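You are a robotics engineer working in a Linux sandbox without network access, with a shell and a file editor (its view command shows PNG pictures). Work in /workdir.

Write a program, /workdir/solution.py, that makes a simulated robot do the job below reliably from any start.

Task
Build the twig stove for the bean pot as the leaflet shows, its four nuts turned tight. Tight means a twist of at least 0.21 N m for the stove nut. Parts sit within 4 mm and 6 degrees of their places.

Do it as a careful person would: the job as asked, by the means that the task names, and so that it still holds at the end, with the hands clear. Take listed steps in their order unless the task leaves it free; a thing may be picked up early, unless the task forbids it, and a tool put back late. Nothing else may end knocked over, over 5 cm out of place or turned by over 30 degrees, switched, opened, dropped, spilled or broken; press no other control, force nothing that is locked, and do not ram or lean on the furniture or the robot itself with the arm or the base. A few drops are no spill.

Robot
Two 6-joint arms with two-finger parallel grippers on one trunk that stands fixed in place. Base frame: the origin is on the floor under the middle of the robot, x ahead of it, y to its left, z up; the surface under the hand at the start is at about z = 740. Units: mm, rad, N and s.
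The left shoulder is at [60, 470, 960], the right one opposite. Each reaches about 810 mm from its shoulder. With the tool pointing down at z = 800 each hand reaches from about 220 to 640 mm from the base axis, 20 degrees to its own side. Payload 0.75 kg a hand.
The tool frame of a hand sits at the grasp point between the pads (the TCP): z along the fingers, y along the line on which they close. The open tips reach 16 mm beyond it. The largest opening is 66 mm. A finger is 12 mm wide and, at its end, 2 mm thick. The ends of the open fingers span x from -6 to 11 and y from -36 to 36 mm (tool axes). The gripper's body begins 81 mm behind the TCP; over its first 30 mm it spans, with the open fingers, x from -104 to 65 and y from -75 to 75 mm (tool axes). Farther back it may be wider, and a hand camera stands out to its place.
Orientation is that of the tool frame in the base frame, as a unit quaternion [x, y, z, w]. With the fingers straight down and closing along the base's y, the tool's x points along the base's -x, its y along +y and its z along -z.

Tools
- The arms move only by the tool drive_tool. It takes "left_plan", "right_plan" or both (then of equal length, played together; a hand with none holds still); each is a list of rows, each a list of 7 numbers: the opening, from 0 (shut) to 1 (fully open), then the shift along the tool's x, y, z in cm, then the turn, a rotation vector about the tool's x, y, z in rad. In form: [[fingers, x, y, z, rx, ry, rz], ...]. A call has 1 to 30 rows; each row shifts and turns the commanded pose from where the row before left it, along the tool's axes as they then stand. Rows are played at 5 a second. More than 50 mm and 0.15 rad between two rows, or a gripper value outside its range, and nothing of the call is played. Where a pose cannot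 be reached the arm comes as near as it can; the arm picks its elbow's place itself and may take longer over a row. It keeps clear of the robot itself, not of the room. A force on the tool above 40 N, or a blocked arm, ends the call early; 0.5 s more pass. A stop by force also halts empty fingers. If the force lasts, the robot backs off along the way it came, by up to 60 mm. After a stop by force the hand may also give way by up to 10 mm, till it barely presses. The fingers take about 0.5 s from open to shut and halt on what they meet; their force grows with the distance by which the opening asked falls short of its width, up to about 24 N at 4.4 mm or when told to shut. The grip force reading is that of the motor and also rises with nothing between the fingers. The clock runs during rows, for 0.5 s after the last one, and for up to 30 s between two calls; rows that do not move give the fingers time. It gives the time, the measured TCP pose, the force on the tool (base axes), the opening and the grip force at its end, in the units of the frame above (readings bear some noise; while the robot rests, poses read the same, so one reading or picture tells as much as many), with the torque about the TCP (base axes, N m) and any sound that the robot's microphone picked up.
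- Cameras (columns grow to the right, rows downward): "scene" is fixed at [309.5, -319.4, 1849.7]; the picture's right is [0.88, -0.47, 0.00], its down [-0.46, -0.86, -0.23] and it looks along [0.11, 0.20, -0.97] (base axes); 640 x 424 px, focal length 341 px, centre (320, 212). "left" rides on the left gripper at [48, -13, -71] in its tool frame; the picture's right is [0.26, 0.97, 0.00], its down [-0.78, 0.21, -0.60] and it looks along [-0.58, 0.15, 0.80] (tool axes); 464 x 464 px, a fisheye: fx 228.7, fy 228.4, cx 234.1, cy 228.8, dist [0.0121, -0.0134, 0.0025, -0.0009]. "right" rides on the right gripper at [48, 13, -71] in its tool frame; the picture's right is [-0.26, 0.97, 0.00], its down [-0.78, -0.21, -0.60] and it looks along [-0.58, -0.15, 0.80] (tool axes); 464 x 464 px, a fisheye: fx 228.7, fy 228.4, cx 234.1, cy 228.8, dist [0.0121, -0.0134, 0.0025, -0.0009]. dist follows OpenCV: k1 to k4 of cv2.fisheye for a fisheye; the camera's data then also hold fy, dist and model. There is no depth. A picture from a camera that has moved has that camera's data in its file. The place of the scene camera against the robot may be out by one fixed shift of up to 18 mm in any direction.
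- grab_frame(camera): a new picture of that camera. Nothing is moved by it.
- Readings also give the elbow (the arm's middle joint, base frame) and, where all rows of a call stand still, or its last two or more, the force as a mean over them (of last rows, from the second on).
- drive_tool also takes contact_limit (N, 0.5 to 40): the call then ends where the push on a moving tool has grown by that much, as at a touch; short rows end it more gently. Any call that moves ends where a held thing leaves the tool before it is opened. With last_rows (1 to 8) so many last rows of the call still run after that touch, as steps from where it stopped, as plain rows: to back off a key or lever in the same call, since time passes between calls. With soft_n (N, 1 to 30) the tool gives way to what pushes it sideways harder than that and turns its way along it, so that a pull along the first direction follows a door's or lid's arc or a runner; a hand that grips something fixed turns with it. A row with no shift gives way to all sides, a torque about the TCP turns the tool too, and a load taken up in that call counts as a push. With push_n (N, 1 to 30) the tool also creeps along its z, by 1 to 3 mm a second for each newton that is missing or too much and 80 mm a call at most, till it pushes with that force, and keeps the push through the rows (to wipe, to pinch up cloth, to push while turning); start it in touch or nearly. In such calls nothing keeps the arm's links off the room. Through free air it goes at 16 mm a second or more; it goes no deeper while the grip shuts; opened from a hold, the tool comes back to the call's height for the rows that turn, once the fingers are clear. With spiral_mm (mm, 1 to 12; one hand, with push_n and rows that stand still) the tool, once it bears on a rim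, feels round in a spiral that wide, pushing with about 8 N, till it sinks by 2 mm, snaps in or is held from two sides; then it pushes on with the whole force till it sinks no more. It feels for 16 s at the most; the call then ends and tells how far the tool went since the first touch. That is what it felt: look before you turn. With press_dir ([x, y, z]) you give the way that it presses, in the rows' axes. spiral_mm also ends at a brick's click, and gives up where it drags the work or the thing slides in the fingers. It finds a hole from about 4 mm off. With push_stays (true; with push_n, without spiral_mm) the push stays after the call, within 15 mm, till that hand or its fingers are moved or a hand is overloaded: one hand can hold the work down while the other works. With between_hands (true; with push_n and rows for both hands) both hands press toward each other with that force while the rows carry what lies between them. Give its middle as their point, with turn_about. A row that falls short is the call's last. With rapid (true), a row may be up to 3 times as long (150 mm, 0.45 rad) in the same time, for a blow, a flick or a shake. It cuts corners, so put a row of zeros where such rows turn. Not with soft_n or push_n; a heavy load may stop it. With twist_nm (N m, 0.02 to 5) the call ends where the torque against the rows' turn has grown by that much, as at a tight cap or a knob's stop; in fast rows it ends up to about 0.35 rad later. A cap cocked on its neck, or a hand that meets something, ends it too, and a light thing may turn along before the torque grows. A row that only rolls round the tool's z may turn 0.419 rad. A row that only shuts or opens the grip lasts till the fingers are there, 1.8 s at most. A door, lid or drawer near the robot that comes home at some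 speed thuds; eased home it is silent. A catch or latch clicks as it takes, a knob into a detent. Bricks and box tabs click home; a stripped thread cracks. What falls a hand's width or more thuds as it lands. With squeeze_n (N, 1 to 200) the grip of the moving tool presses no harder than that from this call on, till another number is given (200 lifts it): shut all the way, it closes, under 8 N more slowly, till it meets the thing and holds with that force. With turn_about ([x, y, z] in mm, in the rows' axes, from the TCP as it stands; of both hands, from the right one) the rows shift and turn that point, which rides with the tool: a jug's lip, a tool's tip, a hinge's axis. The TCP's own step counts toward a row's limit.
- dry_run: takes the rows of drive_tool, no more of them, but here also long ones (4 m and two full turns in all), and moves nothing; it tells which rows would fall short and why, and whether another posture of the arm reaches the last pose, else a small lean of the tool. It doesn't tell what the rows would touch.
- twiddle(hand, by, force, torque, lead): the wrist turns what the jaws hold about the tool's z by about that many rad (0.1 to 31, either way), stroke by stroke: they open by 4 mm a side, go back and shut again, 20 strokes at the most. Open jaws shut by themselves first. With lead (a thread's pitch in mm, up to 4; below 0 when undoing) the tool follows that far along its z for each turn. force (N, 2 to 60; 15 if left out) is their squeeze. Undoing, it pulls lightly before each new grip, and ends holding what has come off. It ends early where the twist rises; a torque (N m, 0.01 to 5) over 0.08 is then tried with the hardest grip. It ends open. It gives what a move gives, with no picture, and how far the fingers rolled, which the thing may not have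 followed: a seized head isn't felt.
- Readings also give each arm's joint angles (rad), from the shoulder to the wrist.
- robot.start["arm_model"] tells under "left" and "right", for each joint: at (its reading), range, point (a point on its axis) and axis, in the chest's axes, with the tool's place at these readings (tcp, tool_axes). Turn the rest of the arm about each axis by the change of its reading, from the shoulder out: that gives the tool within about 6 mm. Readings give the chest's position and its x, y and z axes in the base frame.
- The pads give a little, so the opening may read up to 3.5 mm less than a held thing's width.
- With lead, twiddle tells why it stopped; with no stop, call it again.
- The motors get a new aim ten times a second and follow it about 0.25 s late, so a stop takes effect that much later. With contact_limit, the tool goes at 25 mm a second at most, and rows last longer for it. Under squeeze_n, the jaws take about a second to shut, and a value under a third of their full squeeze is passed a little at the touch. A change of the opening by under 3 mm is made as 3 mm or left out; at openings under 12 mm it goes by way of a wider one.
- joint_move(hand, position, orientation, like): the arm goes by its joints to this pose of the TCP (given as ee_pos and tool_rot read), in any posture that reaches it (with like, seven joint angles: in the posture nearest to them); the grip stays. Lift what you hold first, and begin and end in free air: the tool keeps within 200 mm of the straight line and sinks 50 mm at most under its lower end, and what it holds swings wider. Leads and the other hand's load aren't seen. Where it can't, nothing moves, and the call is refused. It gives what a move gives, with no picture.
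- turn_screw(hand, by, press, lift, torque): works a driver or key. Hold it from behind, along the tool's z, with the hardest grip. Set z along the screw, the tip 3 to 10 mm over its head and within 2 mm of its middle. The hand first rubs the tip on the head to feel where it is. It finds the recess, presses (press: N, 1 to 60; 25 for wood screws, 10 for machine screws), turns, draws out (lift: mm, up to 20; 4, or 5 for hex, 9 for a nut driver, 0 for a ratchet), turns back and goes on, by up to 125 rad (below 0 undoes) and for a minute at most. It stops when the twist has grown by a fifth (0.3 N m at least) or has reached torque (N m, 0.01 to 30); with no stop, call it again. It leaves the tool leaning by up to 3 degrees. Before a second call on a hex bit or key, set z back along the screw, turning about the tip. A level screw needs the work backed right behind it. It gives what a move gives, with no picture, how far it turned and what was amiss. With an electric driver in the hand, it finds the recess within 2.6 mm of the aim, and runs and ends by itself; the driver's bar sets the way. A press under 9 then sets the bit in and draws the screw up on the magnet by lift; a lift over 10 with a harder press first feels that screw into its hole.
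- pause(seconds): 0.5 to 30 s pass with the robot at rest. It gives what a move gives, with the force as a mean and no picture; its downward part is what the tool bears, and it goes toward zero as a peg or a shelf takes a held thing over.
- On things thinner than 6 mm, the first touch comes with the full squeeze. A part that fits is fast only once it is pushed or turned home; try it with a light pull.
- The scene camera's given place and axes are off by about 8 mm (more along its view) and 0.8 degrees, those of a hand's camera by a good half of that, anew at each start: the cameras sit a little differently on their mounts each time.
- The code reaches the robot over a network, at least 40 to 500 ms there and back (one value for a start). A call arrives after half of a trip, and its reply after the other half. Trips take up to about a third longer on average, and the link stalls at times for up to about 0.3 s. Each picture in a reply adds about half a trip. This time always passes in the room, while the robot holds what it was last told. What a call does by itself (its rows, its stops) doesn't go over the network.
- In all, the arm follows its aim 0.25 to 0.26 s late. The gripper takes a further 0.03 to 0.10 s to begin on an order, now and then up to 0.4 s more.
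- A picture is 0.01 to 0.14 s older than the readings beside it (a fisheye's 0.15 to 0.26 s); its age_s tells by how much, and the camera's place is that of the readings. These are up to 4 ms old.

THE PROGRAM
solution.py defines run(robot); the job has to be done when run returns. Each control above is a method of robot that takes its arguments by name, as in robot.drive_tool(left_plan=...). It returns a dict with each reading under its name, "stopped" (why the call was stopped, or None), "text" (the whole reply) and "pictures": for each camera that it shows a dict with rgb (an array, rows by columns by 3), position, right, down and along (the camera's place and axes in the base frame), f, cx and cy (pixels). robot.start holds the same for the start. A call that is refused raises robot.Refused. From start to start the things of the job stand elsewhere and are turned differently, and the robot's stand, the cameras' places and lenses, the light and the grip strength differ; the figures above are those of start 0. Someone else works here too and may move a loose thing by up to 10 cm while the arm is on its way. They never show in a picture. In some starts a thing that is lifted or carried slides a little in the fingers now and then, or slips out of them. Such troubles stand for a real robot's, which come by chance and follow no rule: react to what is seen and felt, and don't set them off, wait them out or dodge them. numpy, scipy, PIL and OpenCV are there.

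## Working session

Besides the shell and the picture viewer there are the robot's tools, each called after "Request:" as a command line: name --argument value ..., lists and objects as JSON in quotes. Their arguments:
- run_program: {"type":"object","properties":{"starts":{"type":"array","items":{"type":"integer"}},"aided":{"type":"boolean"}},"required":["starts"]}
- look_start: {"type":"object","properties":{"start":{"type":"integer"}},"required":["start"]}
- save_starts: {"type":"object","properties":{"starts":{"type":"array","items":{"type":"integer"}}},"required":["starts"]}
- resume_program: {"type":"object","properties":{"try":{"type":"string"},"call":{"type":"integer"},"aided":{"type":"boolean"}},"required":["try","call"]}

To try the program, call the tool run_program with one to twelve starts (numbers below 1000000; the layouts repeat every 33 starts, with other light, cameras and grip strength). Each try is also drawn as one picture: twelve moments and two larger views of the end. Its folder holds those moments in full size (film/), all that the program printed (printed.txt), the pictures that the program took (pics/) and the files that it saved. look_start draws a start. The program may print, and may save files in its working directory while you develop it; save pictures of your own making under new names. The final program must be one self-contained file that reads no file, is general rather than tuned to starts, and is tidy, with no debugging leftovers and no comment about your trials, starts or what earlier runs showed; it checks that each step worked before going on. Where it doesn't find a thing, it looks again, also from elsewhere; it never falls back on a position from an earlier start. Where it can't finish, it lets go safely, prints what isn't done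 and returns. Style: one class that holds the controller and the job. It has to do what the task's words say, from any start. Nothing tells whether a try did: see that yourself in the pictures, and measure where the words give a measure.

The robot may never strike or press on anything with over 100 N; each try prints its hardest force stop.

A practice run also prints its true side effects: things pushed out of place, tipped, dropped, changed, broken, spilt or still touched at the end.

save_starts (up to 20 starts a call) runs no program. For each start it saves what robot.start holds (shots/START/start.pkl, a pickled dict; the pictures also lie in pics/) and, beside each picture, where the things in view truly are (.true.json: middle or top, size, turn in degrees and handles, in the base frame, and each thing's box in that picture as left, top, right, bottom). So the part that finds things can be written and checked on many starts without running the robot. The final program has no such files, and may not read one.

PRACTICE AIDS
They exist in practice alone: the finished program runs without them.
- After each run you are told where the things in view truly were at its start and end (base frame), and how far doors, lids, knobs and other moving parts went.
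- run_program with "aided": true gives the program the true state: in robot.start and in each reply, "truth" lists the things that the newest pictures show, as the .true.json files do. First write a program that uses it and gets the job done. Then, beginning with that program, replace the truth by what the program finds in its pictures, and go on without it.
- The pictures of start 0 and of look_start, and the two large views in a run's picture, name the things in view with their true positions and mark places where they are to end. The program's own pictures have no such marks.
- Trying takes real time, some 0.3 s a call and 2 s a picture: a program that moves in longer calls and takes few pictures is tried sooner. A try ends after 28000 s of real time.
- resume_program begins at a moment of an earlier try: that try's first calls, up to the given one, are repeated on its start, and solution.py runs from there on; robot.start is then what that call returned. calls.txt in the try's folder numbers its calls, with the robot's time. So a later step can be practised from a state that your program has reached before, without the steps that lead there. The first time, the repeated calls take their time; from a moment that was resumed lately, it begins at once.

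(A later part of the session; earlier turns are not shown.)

View /workdir/view/b.png

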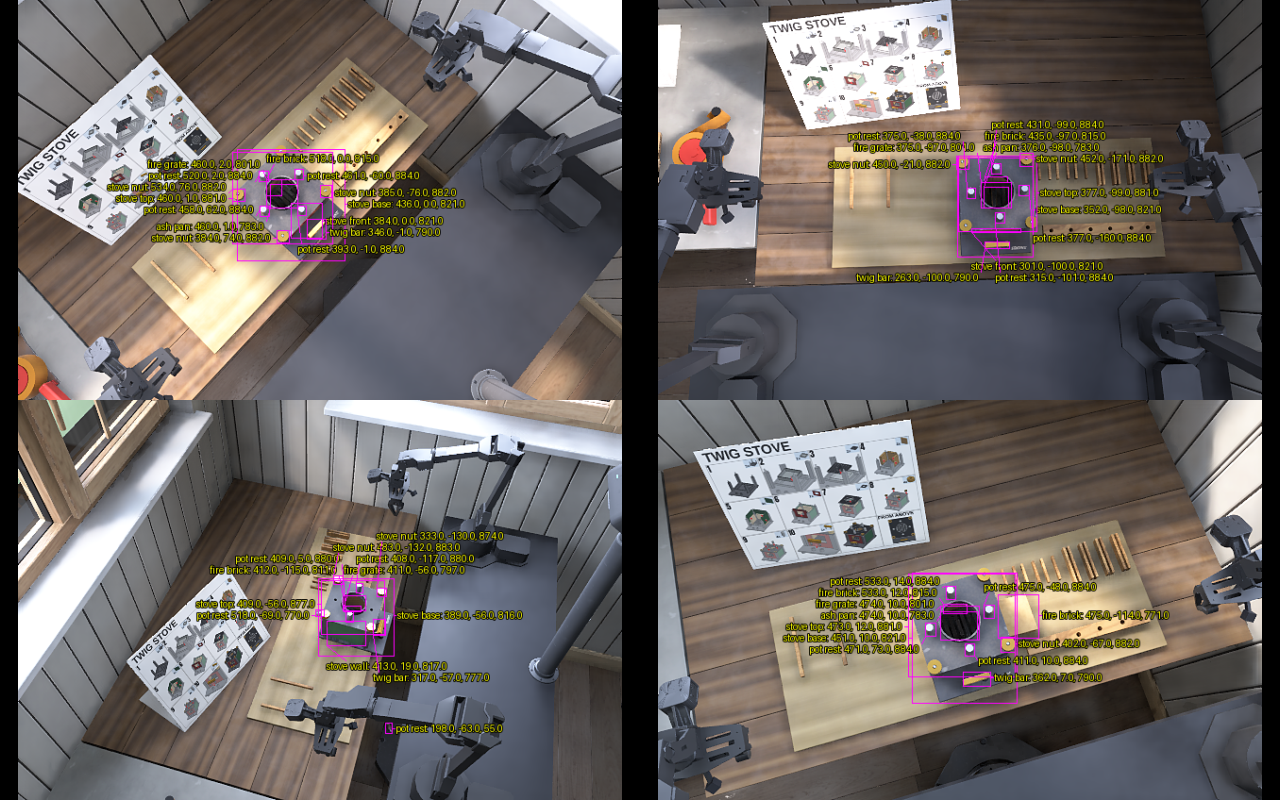

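View /workdir/view/a.png

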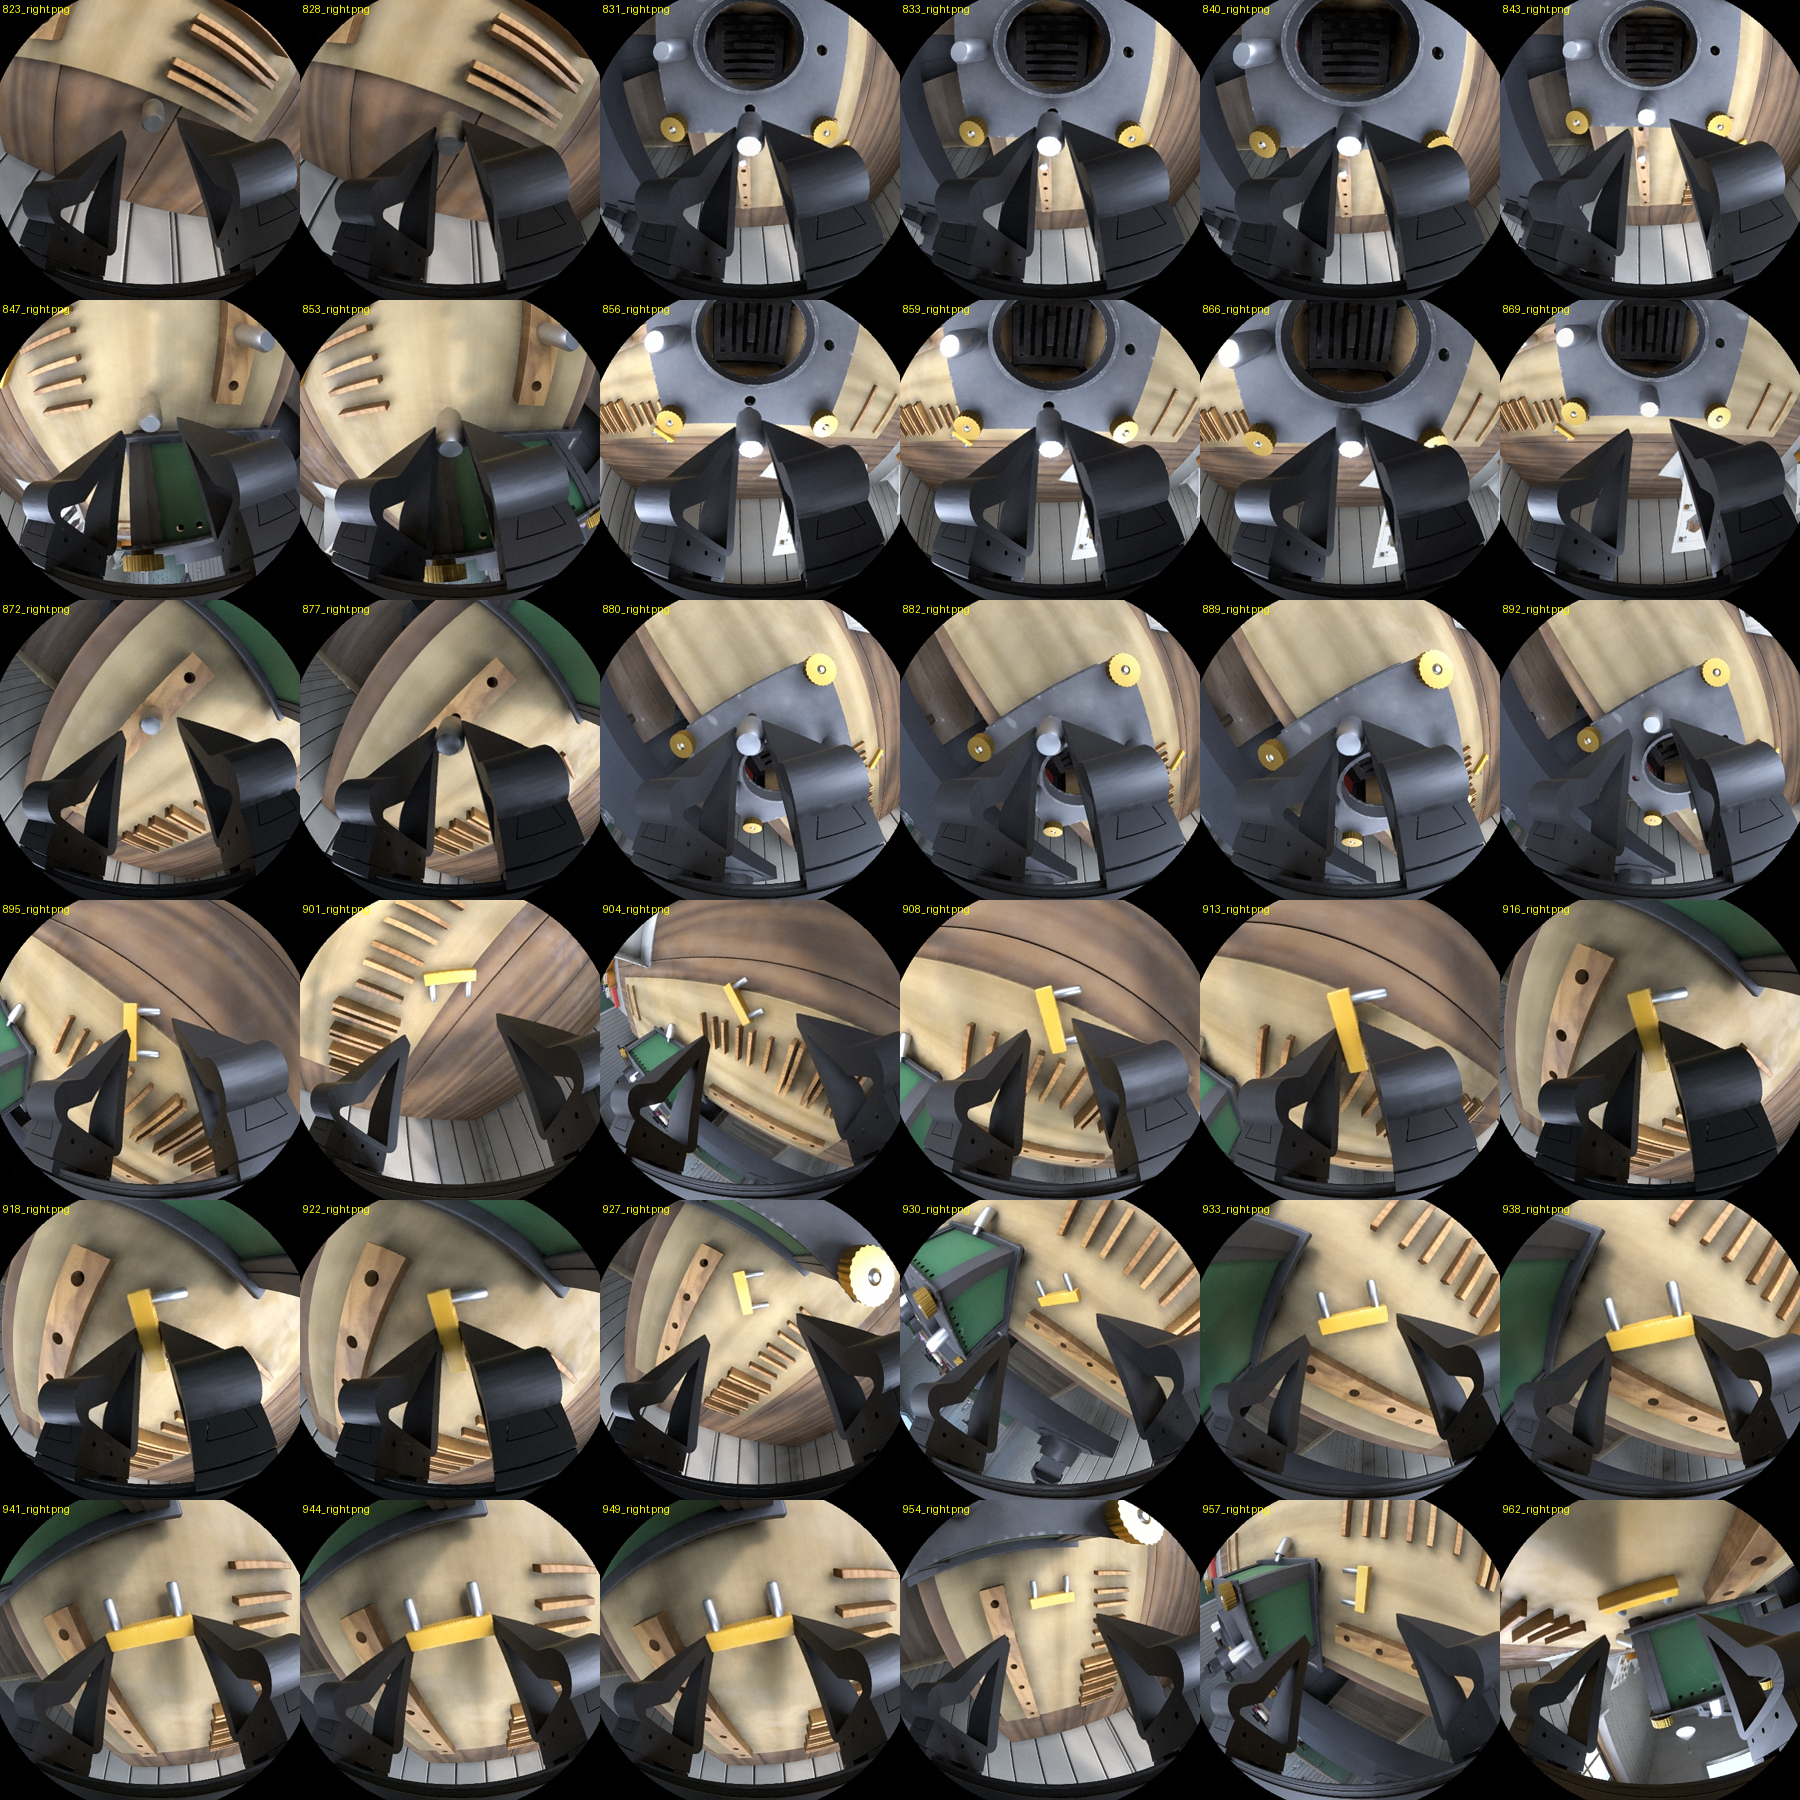

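```bash
cd /workdir; ls dev/src; wc -l dev/src/*.py solution.py; cat dev/src/j_job.py
```

```text
a_head.py
b_shape.py
c_parts.py
d_vision.py
d_wsearch.py
e_arm.py
f_calib.py
g_robot.py
h_find.py
h_plan.py
i_handle.py
j_job.py
   124 dev/src/a_head.py
   207 dev/src/b_shape.py
   205 dev/src/c_parts.py
   333 dev/src/d_vision.py
   200 dev/src/d_wsearch.py
   239 dev/src/e_arm.py
    58 dev/src/f_calib.py
   269 dev/src/g_robot.py
   115 dev/src/h_find.py
   168 dev/src/h_plan.py
   348 dev/src/i_handle.py
   204 dev/src/j_job.py
  2423 solution.py
  4893 total

    # ---- getting the base within reach

    def dragged(self, pinch, step, count):
        """The base's poses while this point of it is dragged by so many steps; it swerves like a trailer."""
        frames = [self.base.pose]
        for _ in range(count):
            point, centre = carry(frames[-1], [pinch, -18 * X]) * [1, 1, 0]
            swerve = np.cross(point - centre, step) / (98 ** 2 + norm(point - centre) ** 2)
            frames.append(pose(point + step) @ turned(swerve) @ pose(-point) @ frames[-1])
        return np.array(frames[1:])

    def remoteness(self, frame):
        """By how much a base at this pose is too far ahead, and too far for the left arm to carry the top there."""
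        return np.maximum([max(frame[0, 3] - 445, (frame @ BARS.seats[0])[0, 3] - 430),
                           norm((frame[:3, 3] - self.left.shoulder)[:2]) - 648], 0)

    def haul(self):
        """The best way to drag the base within reach: its poses on the way, the arm, the tool's pose, its shift,
        and the grip's width. None if there is little to gain."""
        things = self.things(*self.stove(), *self.loose(NUTS, RESTS, BARS))
        options = []
        for (holds, width), angle in itertools.product(BASE_GRIPS, range(80, 181, 10)):
            step = 10 * rotation(Z * angle * DEG)[:, 0]
            frames = self.dragged(carry(holds[0], PINCH), step, 18)
            borne = carry_all(inverse(self.board.pose) @ frames, FEET)[..., 0].min(1) > BOARD.bounds[0, 0] + 5
            able = np.cumprod(borne & (clearance(frames, BASE.balls, things) > 6))
            for count in np.flatnonzero(able) + 1:
                gain = (self.remoteness(self.base.pose) - self.remoteness(frames[count - 1])) @ (1, 3)
                swerve = norm(rotation_vector(frames[count - 1] @ inverse(self.base.pose)))
                if gain > 25:
                    options.append((count + 20 * swerve - gain, frames[:count], holds, count * step, width))
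        for _, frames, holds, way, width in sorted(options, key=lambda option: option[0])[:150]:
            tools = np.array([self.base.pose @ holds] * 2)
            efforts = np.array([self.effort(arm, pose(way) @ some, width + 18, 28, things)
                                + self.effort(arm, some, width + 18, 28, things + self.stove())
                                + 25 * (1 - np.abs(some[:, :3, 1] @ unit(way)))
                                + np.abs(np.cross(some[:, :3, 3] - arm.shoulder, unit(way))[:, 2]) / 100
                                for arm, some in zip(self.arms, tools)])
            side, grip = np.unravel_index(efforts.argmin(), efforts.shape)
            if efforts.min() < 14:
                self.say('haul', way.round(), efforts.min(), side, carry(holds[0], PINCH).round(), show(frames[-1])[[0, 1, 5]]) #DEV
                return frames, self.arms[side], tools[side, grip], way, width
        return None

    def set_aside(self, part, *shunned):
        """Puts the part clear of the shunned things; best upright, and off the middle, where parts change hands."""
        places = self.parkings(part, *shunned)
        for place in places:
            place.onward = (self.putting(part, place, *shunned).min() + 3 * (1 - place.pose[2, 2])
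                            + 3 * (abs(place.pose[1, 3]) < 165))
        self.move(part, places)

    def make_room(self, frames):
        """Sets aside the small parts that the base would run into on its way, or that the stove would hem in."""
        sweep = [Thing(STOVE, frame) for frame in frames[::-3]]
        for part in self.loose(NUTS, RESTS, BARS):
            gap = clearance(part.pose[None], part.shape.balls, sweep, 100.0)[0]
            if (self.holder(part) or gap < 14 * (len(frames) > 1)
                    or gap < 100 and self.taking(part, sweep[0])[0].min() > self.taking(part)[0].min() + 3):
                self.set_aside(part, *sweep)

    def drag(self, arm, tool, way, width):
        """Takes the base at this pose of the tool, and shifts the tool by this way."""
        self.in_work, grip = self.base, inverse(self.base.pose) @ tool
        self.travel(arm, raised(tool, 28), width + 18)
        self.grasp(arm, self.sight(self.look(arm), Place(self.base, grip)), width, "base")
        start, gone = arm.tool, np.zeros(3)
        strain = 0.09 * np.sign(arm.solve(pose(way) @ start) - arm.joints) * np.eye(6)[0]
        self.play(arm, self.pace(arm, [arm.target, arm.target + strain], 12))
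        for share in np.minimum(np.arange(13, norm(way) + 50, 13) / norm(way), 1):
            goal = arm.solve(pose(share * way) @ start) + arm.target - arm.joints
            self.play(arm, self.pace(arm, [arm.target, np.clip(goal, arm.joints - 0.16, arm.joints + 0.16)], 8))
            step = (arm.tool - start)[:3, 3] * [1, 1, 0] - gone
            self.shift_stove(self.dragged(carry(grip, PINCH), step, 1)[0] @ inverse(self.base.pose))
            gone += step
            self.note('drawn', (arm.tool - start)[:3, 3], arm.width, (arm.target - arm.joints)[:3]) #DEV
            if (way - gone) @ unit(way) < 4:
                break
        self.play(arm, self.pace(arm, [arm.target, arm.joints], 12))
        self.let_go(arm)
        self.find_stove()
        self.in_work = None

    def arrange(self):
        """Gets the base within reach, and clears the room around it.

        Where the ash pan or the grate would bar its way, the base stays until they are in it.
        """
        for _ in range(3):
            frames, *pull = self.haul() or [[self.base.pose]]
            if self.step is PANS and self.remoteness(frames[-1])[1] > 15:
                return
            self.make_room(frames)
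            if not pull:
                return
            self.drag(*pull)

    # ---- the job

    def fit_next(self):
        """Fits one more part of the present step."""
        kind = self.step
        if not self.loose(kind):
            self.search([kind] * len(self.vacant(kind)), [], 4)
        if not self.loose(kind):
            raise Setback(f"no {kind.name} was found")
        if not (self.in_work in self.loose(kind) and self.holder(self.in_work)):
            self.in_work, self.seat = self.next_pair(self.loose(kind), self.vacant(kind))
        part, seat = self.in_work, self.seat
        for _ in range(4):
            if not seat.has(part):
                direct = not self.holder(part) and self.first_move(part, [seat])[0] < 1.5 * RELAY_EFFORT
                self.move(part, [seat] if direct else self.relays(part, seat))
        if not seat.has(part):
            raise Setback(f"the {kind.name} gets no nearer to its place")
        if kind is NUTS:
            self.checkpoint('nut on') #DEV
            self.tighten(part, seat)
        part.pose, part.fitted, self.in_work = seat.pose, True, None
        self.checkpoint('fitted ' + kind.name) #DEV

    def right_bricks(self):
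        """Looks into the stove before it is closed, and pushes back a brick that has come to lean inward."""
        pictures = [self.steady(picture, self.base) for picture in self.view(carry(self.base.pose, 90 * Z), 190, (), 8)]
        for brick in [part for part in self.parts if part.kind is BRICKS]:
            outward = unit((brick.pose - self.base.pose)[:3, 3] * [1, 1, 0])
            tipped = brick.pose @ turned(18 * DEG * np.cross(outward, Z) @ brick.pose[:3, :3])
            plumb, askew = (Fit(pictures, BRICK, guess, doubt(1.5, (2, 0.5, 0.5)), self.things(brick)).best()
                            for guess in (brick.pose, tipped))
            self.say('brick', plumb.share, plumb.length, askew.share, askew.length, np.arcsin(-askew.pose[:3, 2] @ outward) / DEG) #DEV
            if askew.share > max(plumb.share + 0.08, 0.6) and askew.pose[:3, 2] @ outward < -0.15:
                self.nudge(brick, carry(self.base.pose, 102 * Z), 35 * outward)
                raise Setback("a fire brick leaned inward")

    def recover(self):
        """Gets the hands free after a setback, and looks where the work is now."""
        for arm in self.arms:
            if not arm.parked:
                self.play(arm, self.pace(arm, [arm.target, arm.joints], 12), rest=2)
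                seats = self.seats(self.step) if arm.load and arm.load.kind is self.step else []
                if arm.load and arm.width > 0.6 and not any(seat.guides(arm.load) for seat in seats):
                    self.withdraw(arm)
                else:
                    self.let_go(arm)
                self.swing(arm, arm.target)
        work = self.in_work
        if work and self.off_stove(work) < 60:
            self.find_stove()
        if work in self.parts and not self.holder(work):
            self.find_part(work)

    def persist(self, action, tries):
        """Does a piece of the job, afresh after each setback; tells whether it came off."""
        for self.setbacks in range(tries):
            try:
                if self.setbacks:
                    self.recover()
                action()
                return True
            except (Setback, self.robot.Refused, ValueError, LookupError) as setback:
                self.note('SETBACK', setback, '' if isinstance(setback, Setback) else __import__('traceback').format_exc()) #DEV
                print(f"Setback: {setback}")
        return False

    def finish(self):
        """Puts down what a hand may still hold, and takes both hands clear."""
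        self.in_work = None
        for arm in self.arms:
            if arm.load and not self.setbacks:
                self.put(arm, [Place(place.host, place.frame, place.entry, place.fall, 0.0)
                               for place in self.parkings(arm.load)])
            elif arm.load:
                tools = np.array([raised(arm.tool, -drop) for drop in range(0, 400, 2)])
                self.slide(arm, tools[np.argmax(clearance(tools, arm.balls(), self.things()) < 2)], 6)
                self.let_go(arm)
            self.park(arm)

    def build(self):
        """Does the whole job, and prints how it ended."""
        undone = [kind for kind in STEPS for _ in kind.seats]
        if self.persist(self.get_bearings, 3):
            self.checkpoint('searched') #DEV
            undone = self.assemble(undone)
        self.persist(self.finish, 4)
        print(f"Not fitted: {', '.join(kind.name for kind in undone)}." if undone else "The stove is built.")

    def assemble(self, kinds):
        """Fits such parts in turn, till one fails; gives the kinds of those that are left."""
        for index, self.step in enumerate(kinds):
            if self.step in (PANS, BRICKS) and len(self.vacant(BRICKS)) == 3:
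                if not self.persist(self.arrange, 8):
                    self.persist(self.recover, 2)
                    self.persist(self.finish, 3)
                self.checkpoint('drawn') #DEV
            if self.step is TOPS and not self.persist(self.right_bricks, 5):
                print("Not sure to be upright: a fire brick.")
            if not self.persist(self.fit_next, 14):
                return kinds[index:]
        return []


def run(robot):
    StoveBuilder(robot).build()
```

```bash
cd /workdir; cat dev/src/i_handle.py
```

```text
    # ---- taking and putting

    def find_again(self, arm, part):
        """Measures the pose of a loose part anew from close by.

        Sheets show edge on and are easily mistaken. The grate also fits when it is out by one bar.
        """
        picture = self.look(arm)
        if part.kind in SHEETS:
            match = self.locate(picture, part, part.pose, doubt((3, 2, 2.5), (1.5, 0.5, 1)))
        else:
            turn = (0.3, 0.3, 5) if part.kind is BARS else (1.5, 1.5, 5) if part.kind.small else (1, 1, 2)
            spread = doubt((4, 4, 2), turn, inverse(part.pose) @ pose(part.middle))
            match = self.locate(picture, part, part.pose, spread, part.pose)
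            if part.kind is GRATES:
                match = max((self.locate(picture, part, match.pose @ pose(Y * bars * BAR_PITCH), spread / 4)
                             for bars in (-1, 1, 0)), key=merit)
        self.note('again', part.kind.name, match.share, match.length, match.surprise, show(inverse(part.pose) @ match.pose)) #DEV
        if match.share < 0.46 - 0.01 * self.setbacks:
            raise Setback(f"the {part.kind.name} is not where it was")
        part.pose = right_way_up([picture], NUTS, match.pose, self.things(part)) if part.kind is NUTS else match.pose

    def check_hold(self, arm, picture, turn=5):
        """Measures how the hand holds its load, if that shows; it may slide and turn (degrees) between the pads.

        The top sits more loosely, and the grip may wander along its collar.
        """
        part, pinch = arm.load, arm.grip @ pose(PINCH)
        loose, edge_on = part.kind is TOPS, part.kind in SHEETS and picture.arm is arm
        slips = [to_change(pose(-PINCH) @ arm.hold @ pinch) * [1, 0, 1, loose, 1, loose]]
        slips += [slips[0] - np.r_[depth * Z, 0 * Z] for depth in (12, 25, 40) if depth < part.shape.middle[2]]
        slips += [np.r_[0 * Y, angle * DEG * Y] for angle in (-40, -20, 0, 20, 40) if self.setbacks]
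        guesses = [arm.tool @ pose(PINCH) @ from_change(slip) @ inverse(pinch) for slip in slips]
        shift = 0.7 if edge_on else (2.5, 0.4, 2.5) if picture.arm is arm else 3
        spread = doubt(shift, (4, 5, 3) if loose else (0.7, turn, 0.7), pinch)
        match = self.locate(picture, part, guesses[0], spread, *guesses * (self.setbacks > 0 or not edge_on))
        if part.kind.small:
            unmoved = self.locate(picture, part, part.pose, spread / 16)
            match = unmoved if unmoved.share - unmoved.demerit > match.share - match.demerit - 0.05 else match
        self.note('hold', arm.width, match.share, int(match.length), match.surprise, show(pose(-PINCH) @ inverse(arm.tool) @ match.pose @ pinch)) #DEV
        if match.length < 100:
            return
        if match.share < 0.3:
            raise Setback(f"the {part.kind.name} does not sit in the hand as it did")
        part.pose, arm.hold = match.pose, inverse(arm.tool) @ match.pose
        if loose:
            before, now = (unit(carry(grip, PINCH) * [1, 1, 0]) for grip in (arm.grip, inverse(arm.hold)))
            arm.grip = turned(np.cross(before, now)) @ arm.grip

    def check_way_up(self, arm, picture):
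        """Checks that the sheet or nut in this hand is not the other way up than it is taken to be."""
        part = arm.load
        seen = right_way_up([picture], part.kind, part.pose, self.screens(picture, part))
        if seen is not part.pose:
            part.pose, arm.hold, arm.grip = seen, inverse(arm.tool) @ seen, inverse(seen) @ part.pose @ arm.grip
            raise Setback(f"the {part.kind.name} is upside down")

    def sight(self, picture, place):
        """The pose of the place as the picture shows it, by its host or, if that is hidden, by the board."""
        for mark in (place.host, self.board):
            match = self.drift(picture, mark)
            if match.length > 300 and match.share > 0.4:
                return match.pose @ inverse(mark.pose) @ place.pose
            if match.length > 300 and mark is not self.board:
                raise Setback("the stove is not where it was")
        return place.pose

    def inspect(self, arm, part, place):
        """Checks that the part is in its place; gives the place's pose as the arm sees it, and the part's offset."""
        picture, play = self.look(arm), 3.5 * (part.kind is NUTS)
        frame, screens = self.sight(picture, place), self.screens(picture, part)
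        spread = doubt((1.5, 1.5, 1.5 + play / 2), 3 if part.kind.small else 0.5, pose(part.shape.middle))
        match = Fit([picture], part.shape, frame @ pose(play * Z), spread, screens).best()
        self.mark(picture, part.shape, match) #DEV
        self.say('seated', part.kind.name, match.share, match.surprise, show(inverse(frame) @ match.pose)) #DEV
        if not place.bears_out(match) or right_way_round([picture], part.kind, match, screens) is not match:
            raise Setback(f"the {part.kind.name} is not where it was put")
        return frame, carry(inverse(frame), match.pose[:3, 3])

    def grasp(self, arm, tool, width, name, extra=0.0):
        """Comes down to this pose of the tool, and grips a thing of this width, or up to `extra` more."""
        self.settle(arm, backed(tool, 20), PINCH, (2.5, 2.5, 5))
        self.settle(arm, tool, PINCH, (1.5, 1.5, 2))
        self.set_fingers(arm, 0)
        self.note('gripped', arm.width, width, extra, self.robot.last[arm.side + '_finger_force']) #DEV
        if not -3.5 < arm.width - width < 2.5 + extra or arm.width < 0.6:
            raise Setback(f"the fingers did not get the {name}")

    def prise(self, arm, part, skew):
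        """Raises a slab that is pinched askew about its foot, till it lies along the fingers."""
        grip = inverse(part.pose @ skew.seeming()) @ arm.tool
        tools = [part.pose @ skew.seeming(share) @ grip for share in np.linspace(0, 1, 7)]
        self.play(arm, self.pace(arm, arm.solve(pose(arm.trim) @ tools), 5), rest=1)
        self.note('prised', arm.width, arm.force) #DEV
        part.pose = part.pose @ skew.rise(1)

    def take(self, arm, part, tool, width, skew):
        """Grips the part at this pose of the tool and lifts it clear."""
        grip, extra = inverse(part.pose) @ tool, skew.extra() if skew else 0
        self.travel(arm, backed(tool, 33 if part.kind in SLABS else 28), min(width + extra + 2 * part.kind.gape, 66))
        self.find_again(arm, part)
        if far_apart(tool, part.pose @ grip):
            raise Setback(f"the {part.kind.name} has moved")
        self.grasp(arm, part.pose @ grip, width, part.kind.name, 1.5 * extra)
        if skew:
            self.prise(arm, part, skew)
            grip = inverse(skew.rise(1)) @ skew.seeming(1) @ inverse(skew.seeming()) @ grip
        arm.load, arm.grip, arm.hold = part, grip, inverse(arm.tool) @ part.pose
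        self.slide(arm, raised(arm.tool, self.depth(part) + 12), 6, rest=1)
        picture = self.look(arm)
        self.check_hold(arm, picture)
        if part.kind is NUTS:
            self.check_way_up(arm, picture)

    def watch(self, arm, place):
        """Takes the other hand to where it sees the face of a sheet that this one is about to lower into its place."""
        watcher, target = self.other(arm), place.over(place.pose, place.entry)[:3, 3]
        bulk = [Thing(thing.shape, raised(thing.pose, rise)) for thing in arm.bulk() for rise in (40, -40, -120)]
        cost, tool = self.viewpoint(watcher, target, 230, 45 * DEG, arm.bulk()[:3], self.things() + bulk, [], 930,
                                    place.pose[:3, 1])
        self.say('watch', cost, tool is not None and carry(inverse(place.pose) @ tool, watcher.mount[:3, 3]).round()) #DEV
        if cost < 6:
            self.swing(watcher, watcher.target)
            self.fly(watcher, tool, 66)

    def aim(self, arm, place, fold, turn=2):
        """The tool's pose that has the load in its place, by a fresh look. A troublesome load is laid aside by feel."""
        if not self.other(arm).parked:
            self.look(arm) #DEV
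            picture = self.steady(self.look(self.other(arm)), place.host)
            self.check_hold(arm, picture, turn)
            self.check_way_up(arm, picture)
            return place.pose @ fold @ inverse(arm.hold)
        picture = self.look(arm)
        if place.entry or self.setbacks < 3:
            self.check_hold(arm, picture, turn)
        return self.sight(picture, place) @ fold @ inverse(arm.hold)

    @staticmethod
    def astray(arm, place, tool):
        """How far the load's foot is above its place, at the most, and how far it is beside it."""
        (x0, y0, z0), (x1, y1, _) = arm.load.shape.bounds
        corners = [(0, 0, 0)] if arm.load.kind.round else list(itertools.product((x0, x1), (y0, y1), [z0]))
        foot = carry(arm.hold, corners)
        misses = carry(arm.tool, foot) - carry(tool, foot)
        return (misses @ place.up).max(), norm(np.cross(misses, place.up)).max()

    def lower(self, arm, place, tool, start, end, radius=4):
        """Lowers the load from one height over its place to another; if it meets something, rubs it round on that."""
        def offset():
            return carry(arm.tool, arm.hold[:3, 3]) - carry(tool, arm.hold[:3, 3])

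        for wanted in np.arange(start - 3, end - 9, -3):
            self.slide(arm, place.over(tool, wanted))
            height = offset() @ place.up
            self.note('lower', wanted, -offset(), arm.force) #DEV
            if height < end + 1.5:
                return
            if height < wanted + 6:
                arm.trim = np.clip(arm.trim + 0.5 * (height * place.up - offset()), -9, 9)
                continue
            if place.entry:
                self.rub(arm, place.over(tool, height - 6), radius)
            if not end + 1.5 < offset() @ place.up < height - 3.5:
                return

    def rub(self, arm, tool, radius):
        """Moves round this pose of the tool in a spiral."""
        shares = np.linspace(0, 1, round(3.5 * radius ** 1.5))
        spiral = np.interp(shares, (0, 0.75, 1), (1, radius, 0)) * np.exp(1.75j * np.pi * radius * shares)
        shifts = np.c_[spiral.real, spiral.imag, 0 * shares] + arm.trim
        self.play(arm, [arm.solve(arm.leaned(pose(shift) @ tool)) for shift in shifts], rest=1)
        self.note('rubbed', (tool - arm.tool)[:3, 3], arm.force) #DEV

    def insert(self, arm, place, fold):
        """Brings the load down into its place: first a little way in, and if it got there, all the way."""
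        planned, entered = inverse(arm.hold), 0.9 * place.entry - 2
        tool = self.aim(arm, place, fold, 5)
        for attempt in range(5):
            if far_apart(planned, inverse(arm.hold)):
                raise Setback(f"the {arm.load.kind.name} has slid in the fingers")
            self.settle(arm, place.over(tool, place.entry + 8), arm.hold[:3, 3], (1.2, 1.2, 4))
            tool = self.aim(arm, place, fold, 5 if attempt else 2)
            self.lower(arm, place, tool, place.entry + 8, max(entered - 6 - place.entry / 25, place.fall),
                       4 + min(attempt, 3) * arm.load.kind.small)
            tool = self.aim(arm, place, fold)
            height, aside = self.astray(arm, place, tool)
            self.note('in', attempt, height, aside, rotation_vector(tool @ inverse(arm.tool)) / DEG) #DEV
            if place.fall + 2.5 < height < entered and aside < (5.5 + attempt / 2 if arm.load.kind in SHEETS else 9):
                self.slide(arm, place.over(tool, min(place.fall + 9, height)), 5)
                self.lower(arm, place, tool, min(place.fall + 9, height), place.fall)
                tool = self.aim(arm, place, fold)
                height, aside = self.astray(arm, place, tool)
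                self.note('down', attempt, height, aside, rotation_vector(tool @ inverse(arm.tool)) / DEG) #DEV
            if height < place.fall + (4 + place.entry / 25 if place.entry else 11) and aside < 9:
                self.say('inserted', arm.load.kind.name, attempt, height, aside) #DEV
                return
        raise Setback(f"the {arm.load.kind.name} does not go into its place")

    def withdraw(self, arm):
        height = arm.tool_at(arm.target)[2, 3]
        if height < 1020:
            self.play(arm, self.pace(arm, arm.rise(arm.target, height + 38), 8), rest=1)

    def let_go(self, arm):
        """Opens the fingers a little, if they are shut, and draws them up; wedged fingers narrow first."""
        arm.load = None
        if not arm.opening:
            self.set_fingers(arm, min(max(arm.width + 11, 14), 66))
        if arm.width < arm.opening - 3:
            self.note('wedged', arm.width) #DEV
            self.set_fingers(arm, max(arm.width - 3.2, 5))
        self.withdraw(arm)

    def best_place(self, arm, places):
        """The best of these places, and the load's fold there; it is let go higher if the fingers lack room."""
        folds, least, best = arm.load.kind.folds, np.inf, None
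        for extra, place in itertools.product((0, 4, 8, 16, 30, 45), places):
            onward = min(place.onward, 60) + 1.5 * extra
            most = max(place.entry / 2 - place.fall, 0) if place.entry else 8 + 5 * min(self.setbacks, 5)
            if onward < least and extra <= most:
                place = Place(place.host, place.frame, place.entry, place.fall + extra)
                tools = place.over(place.pose, place.fall) @ folds @ inverse(arm.hold)
                efforts = self.effort(arm, tools, min(arm.width + 10, 66), place.entry + 10 - place.fall, self.things())
                if efforts.min() + onward < least:
                    least, best = efforts.min() + onward, (place, folds[efforts.argmin()])
        self.note('put', least, best and best[0].fall) #DEV
        if not best:
            raise Setback(f"the {arm.load.kind.name} can't be put down as it is held")
        return best

    def put(self, arm, places):
        """Puts the load in the best of these places, and checks that it stays there."""
        part, (place, fold) = arm.load, self.best_place(arm, places)
        self.travel(arm, place.over(place.pose, place.entry + 14) @ fold @ inverse(arm.hold))
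        self.checkpoint('hover') #DEV
        self.note('joints', arm.joints) #DEV
        if part.kind in SHEETS and place.host is self.base:
            self.watch(arm, place)
        self.insert(arm, place, fold)
        self.let_go(arm)
        part.pose = place.pose
        if place.host is not self.board:
            self.inspect(arm, part, place)
        elif self.setbacks and part.kind.small:
            self.find_part(part)
        else:
            self.find_again(arm, part)
        if part not in self.parts:
            raise Setback(f"the {part.kind.name} did not stay where it was put")

    def move(self, part, places):
        """Takes the part, unless a hand has it already, and puts it in the best of these places."""
        self.in_work, arm = part, self.holder(part)
        if arm is None:
            effort, arm, *grip = self.first_move(part, places)
            self.say('move', part.kind.name, effort, arm.side, len(places), '' if not grip[2] else ('skew', round(grip[2].angle / DEG), show(grip[2].quarter)[4])) #DEV
            if np.isinf(effort):
                raise Setback(f"no hand can take the {part.kind.name} to its place")
            self.take(arm, part, *grip)
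        self.put(arm, places)

    def nudge(self, part, point, way):
        """Pushes at the part with shut fingers, from this point on by this way."""
        starts = (pose(point) @ spins(24)[:, None] @ [leaning(tilt) for tilt in range(-40, 41, 10)]).reshape(-1, 4, 4)
        efforts = np.array([self.effort(arm, starts.copy(), 0, 40, self.things(part))
                            + self.effort(arm, pose(way) @ starts, 0, 40, self.things(part)) for arm in self.arms])
        side, best = np.unravel_index(efforts.argmin(), efforts.shape)
        self.say('nudge', efforts.min(), side) #DEV
        if np.isinf(efforts.min()):
            raise Setback(f"no hand can push the {part.kind.name}")
        arm, tool = self.arms[side], starts[best]
        self.travel(arm, raised(tool, 30), 0)
        self.settle(arm, tool, PINCH, (3, 3, 2))
        self.settle(arm, pose(way) @ tool, PINCH, (3, 3, 3), stride=4)
        self.withdraw(arm)

    # ---- turning the nuts

    def stroke(self, seat):
        """The arm and the tool's poses for the best clockwise stroke about the stud of this seat."""
        options = []
        for arm, grip in itertools.product(self.arms, NUTS.grips[NUTS.grips[:, 2, 2] < -0.6]):
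            tools = seat.over(seat.pose, 2) @ spins(36)[::-1] @ grip
            efforts = self.effort(arm, tools.copy(), 42, 25, self.things(*self.loose(NUTS)))
            for count in (4, 6, 8, 10, 12, 15, 20, 29):
                arcs = (np.arange(36)[:, None] + np.arange(count)) % 36
                arc = arcs[efforts[arcs].max(1).argmin()]
                options.append((efforts[arc].max() + 3 * (1 + grip[2, 2]) + 15 / count, arm, tools[arc]))
        effort, arm, tools = min(options, key=lambda option: option[0])
        self.say('stroke', effort, arm.side, len(tools), np.arccos(-tools[0, 2, 2]) / DEG) #DEV
        if np.isinf(effort):
            raise Setback("no hand can turn the nut")
        return arm, tools

    def roll(self, arm, tools, opening, stride, **options):
        """Sets the fingers and takes the tool through these poses; tells whether a limit of twist ended that."""
        arm.opening = opening
        path = self.pace(arm, [arm.target, *arm.solve(pose(arm.trim) @ tools)], stride)
        stopped = self.play(arm, [arm.target, *path], **options)
        if not opening and not 20 < arm.width < 31:
            raise Setback("the fingers did not get the nut on its stud")
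        return stopped

    def wrench(self, arm, tools):
        """Turns on in small steps, till the fingers have slipped over a corner of the nut if that is fast.

        Gives the greatest twist beyond that of the wrist's own friction.
        """
        steps, twists = between(tools[0], tools[3], np.linspace(0, 1.5, 10)), []
        self.roll(arm, steps[:2], 42, 30, rest=3)
        idle = max(arm.twist, 0)
        for step in steps[2:, None]:
            self.roll(arm, step, 0, 30, rest=2)
            twists.append(arm.twist - idle)
        self.say('wrench', arm.side, idle, np.array(twists), arm.width, self.robot.last[arm.side + '_finger_force']) #DEV
        return max(twists)

    def tighten(self, nut, seat):
        """Turns the nut down in quick strokes till it bites, and wrenches it tight; again, if the margin is thin."""
        arm, tools = self.stroke(seat)
        self.travel(arm, seat.over(tools[0], 25), 42)
        frame, offset = self.inspect(arm, nut, seat)
        tools = frame @ pose(offset * [1, 1, 0]) @ inverse(seat.pose) @ tools
        self.settle(arm, tools[0], PINCH, (2, 2, 2))
        down, most, needed = offset[2] < 1.5, 0.0, TIGHT + 0.04 - 0.02 * min(self.setbacks, 6)
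        for _ in range(int(36 * (max(offset[2], 0) + 1.5) / (len(tools) - 1)) + 8):
            if down:
                twist, done = self.wrench(arm, tools), 3
                if twist > AMPLY_TIGHT or min(most, twist + 0.04) > needed:
                    self.let_go(arm)
                    if self.inspect(arm, nut, seat)[1][2] > 3 + self.setbacks / 4:
                        raise Setback("the nut binds before it is down")
                    most = max(most, twist)
                    print(f"A nut is {'tight' if most >= TIGHT else 'not sure to be tight'} at {most:.2f} N m.")
                    return
                down, most = twist > 0.6 * TIGHT, max(most, twist)
            else:
                down = self.roll(arm, tools, 0, 105, rapid=True, twist_nm=TIGHT + 0.04)
                done = norm(arm.solve(tools) - arm.joints).argmin()
                self.note('stroked', down, done, arm.width, arm.twist) #DEV
                if down:
                    self.swing(arm, arm.target)
            self.roll(arm, tools[done::-1], 42, 125, rapid=True)
            miss = carry(tools[0], PINCH) - carry(arm.tool, PINCH)
            self.note('    back', miss) #DEV
            arm.trim = np.clip(arm.trim + 0.3 * miss, -9, 9)
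        raise Setback("the nut does not get tight")
```

```bash
cd /workdir; for s in 215 216 218; do echo == $s; cat runs/073_start$s/printed.txt; ls runs/073_start$s/pics | tail -2; done
```

```text
== 215
Setback: the pot rest has slid in the fingers
Setback: stopped in row 5 (left hand): the arm was blocked; the commanded pose is now the measured one
A nut is tight at 0.41 N m.
A nut is tight at 0.34 N m.
Setback: the nut binds before it is down
A nut is tight at 0.51 N m.
Setback: the stove nut has moved
Setback: the stove nut can't be put down as it is held
A nut is tight at 0.36 N m.
Setback: the twig bar has moved
Setback: the twig bar has moved
The stove is built.
995_right.json
995_right.png
== 216
Setback: stopped in row 4 (right hand): the held thing left the tool; the commanded pose is now the measured one
A nut is tight at 0.34 N m.
A nut is tight at 0.31 N m.
A nut is tight at 0.29 N m.
A nut is tight at 0.34 N m.
Setback: the twig bar is not where it was
Setback: the twig bar has slid in the fingers
Setback: the twig bar is not where it was put
Setback: the twig bar is not where it was
Setback: the twig bar has slid in the fingers
The stove is built.
993_right.json
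993_right.png
== 218
Setback: stopped in row 5 (left hand): the arm was blocked; the commanded pose is now the measured one
Setback: stopped in row 5 (left hand): the arm was blocked; the commanded pose is now the measured one
Setback: the fire brick has slid in the fingers
Setback: the stove wall does not go into its place
Setback: the stove wall has slid in the fingers
Setback: the stove wall does not go into its place
Setback: the stove wall has slid in the fingers
A nut is tight at 0.31 N m.
A nut is tight at 0.31 N m.
A nut is tight at 0.36 N m.
Setback: stopped in row 7 (left hand): the held thing left the tool; the commanded pose is now the measured one
A nut is tight at 0.35 N m.
Setback: stopped in row 20 (right hand): the held thing left the tool; the commanded pose is now the measured one
The stove is built.
998_left.json
998_left.png
```

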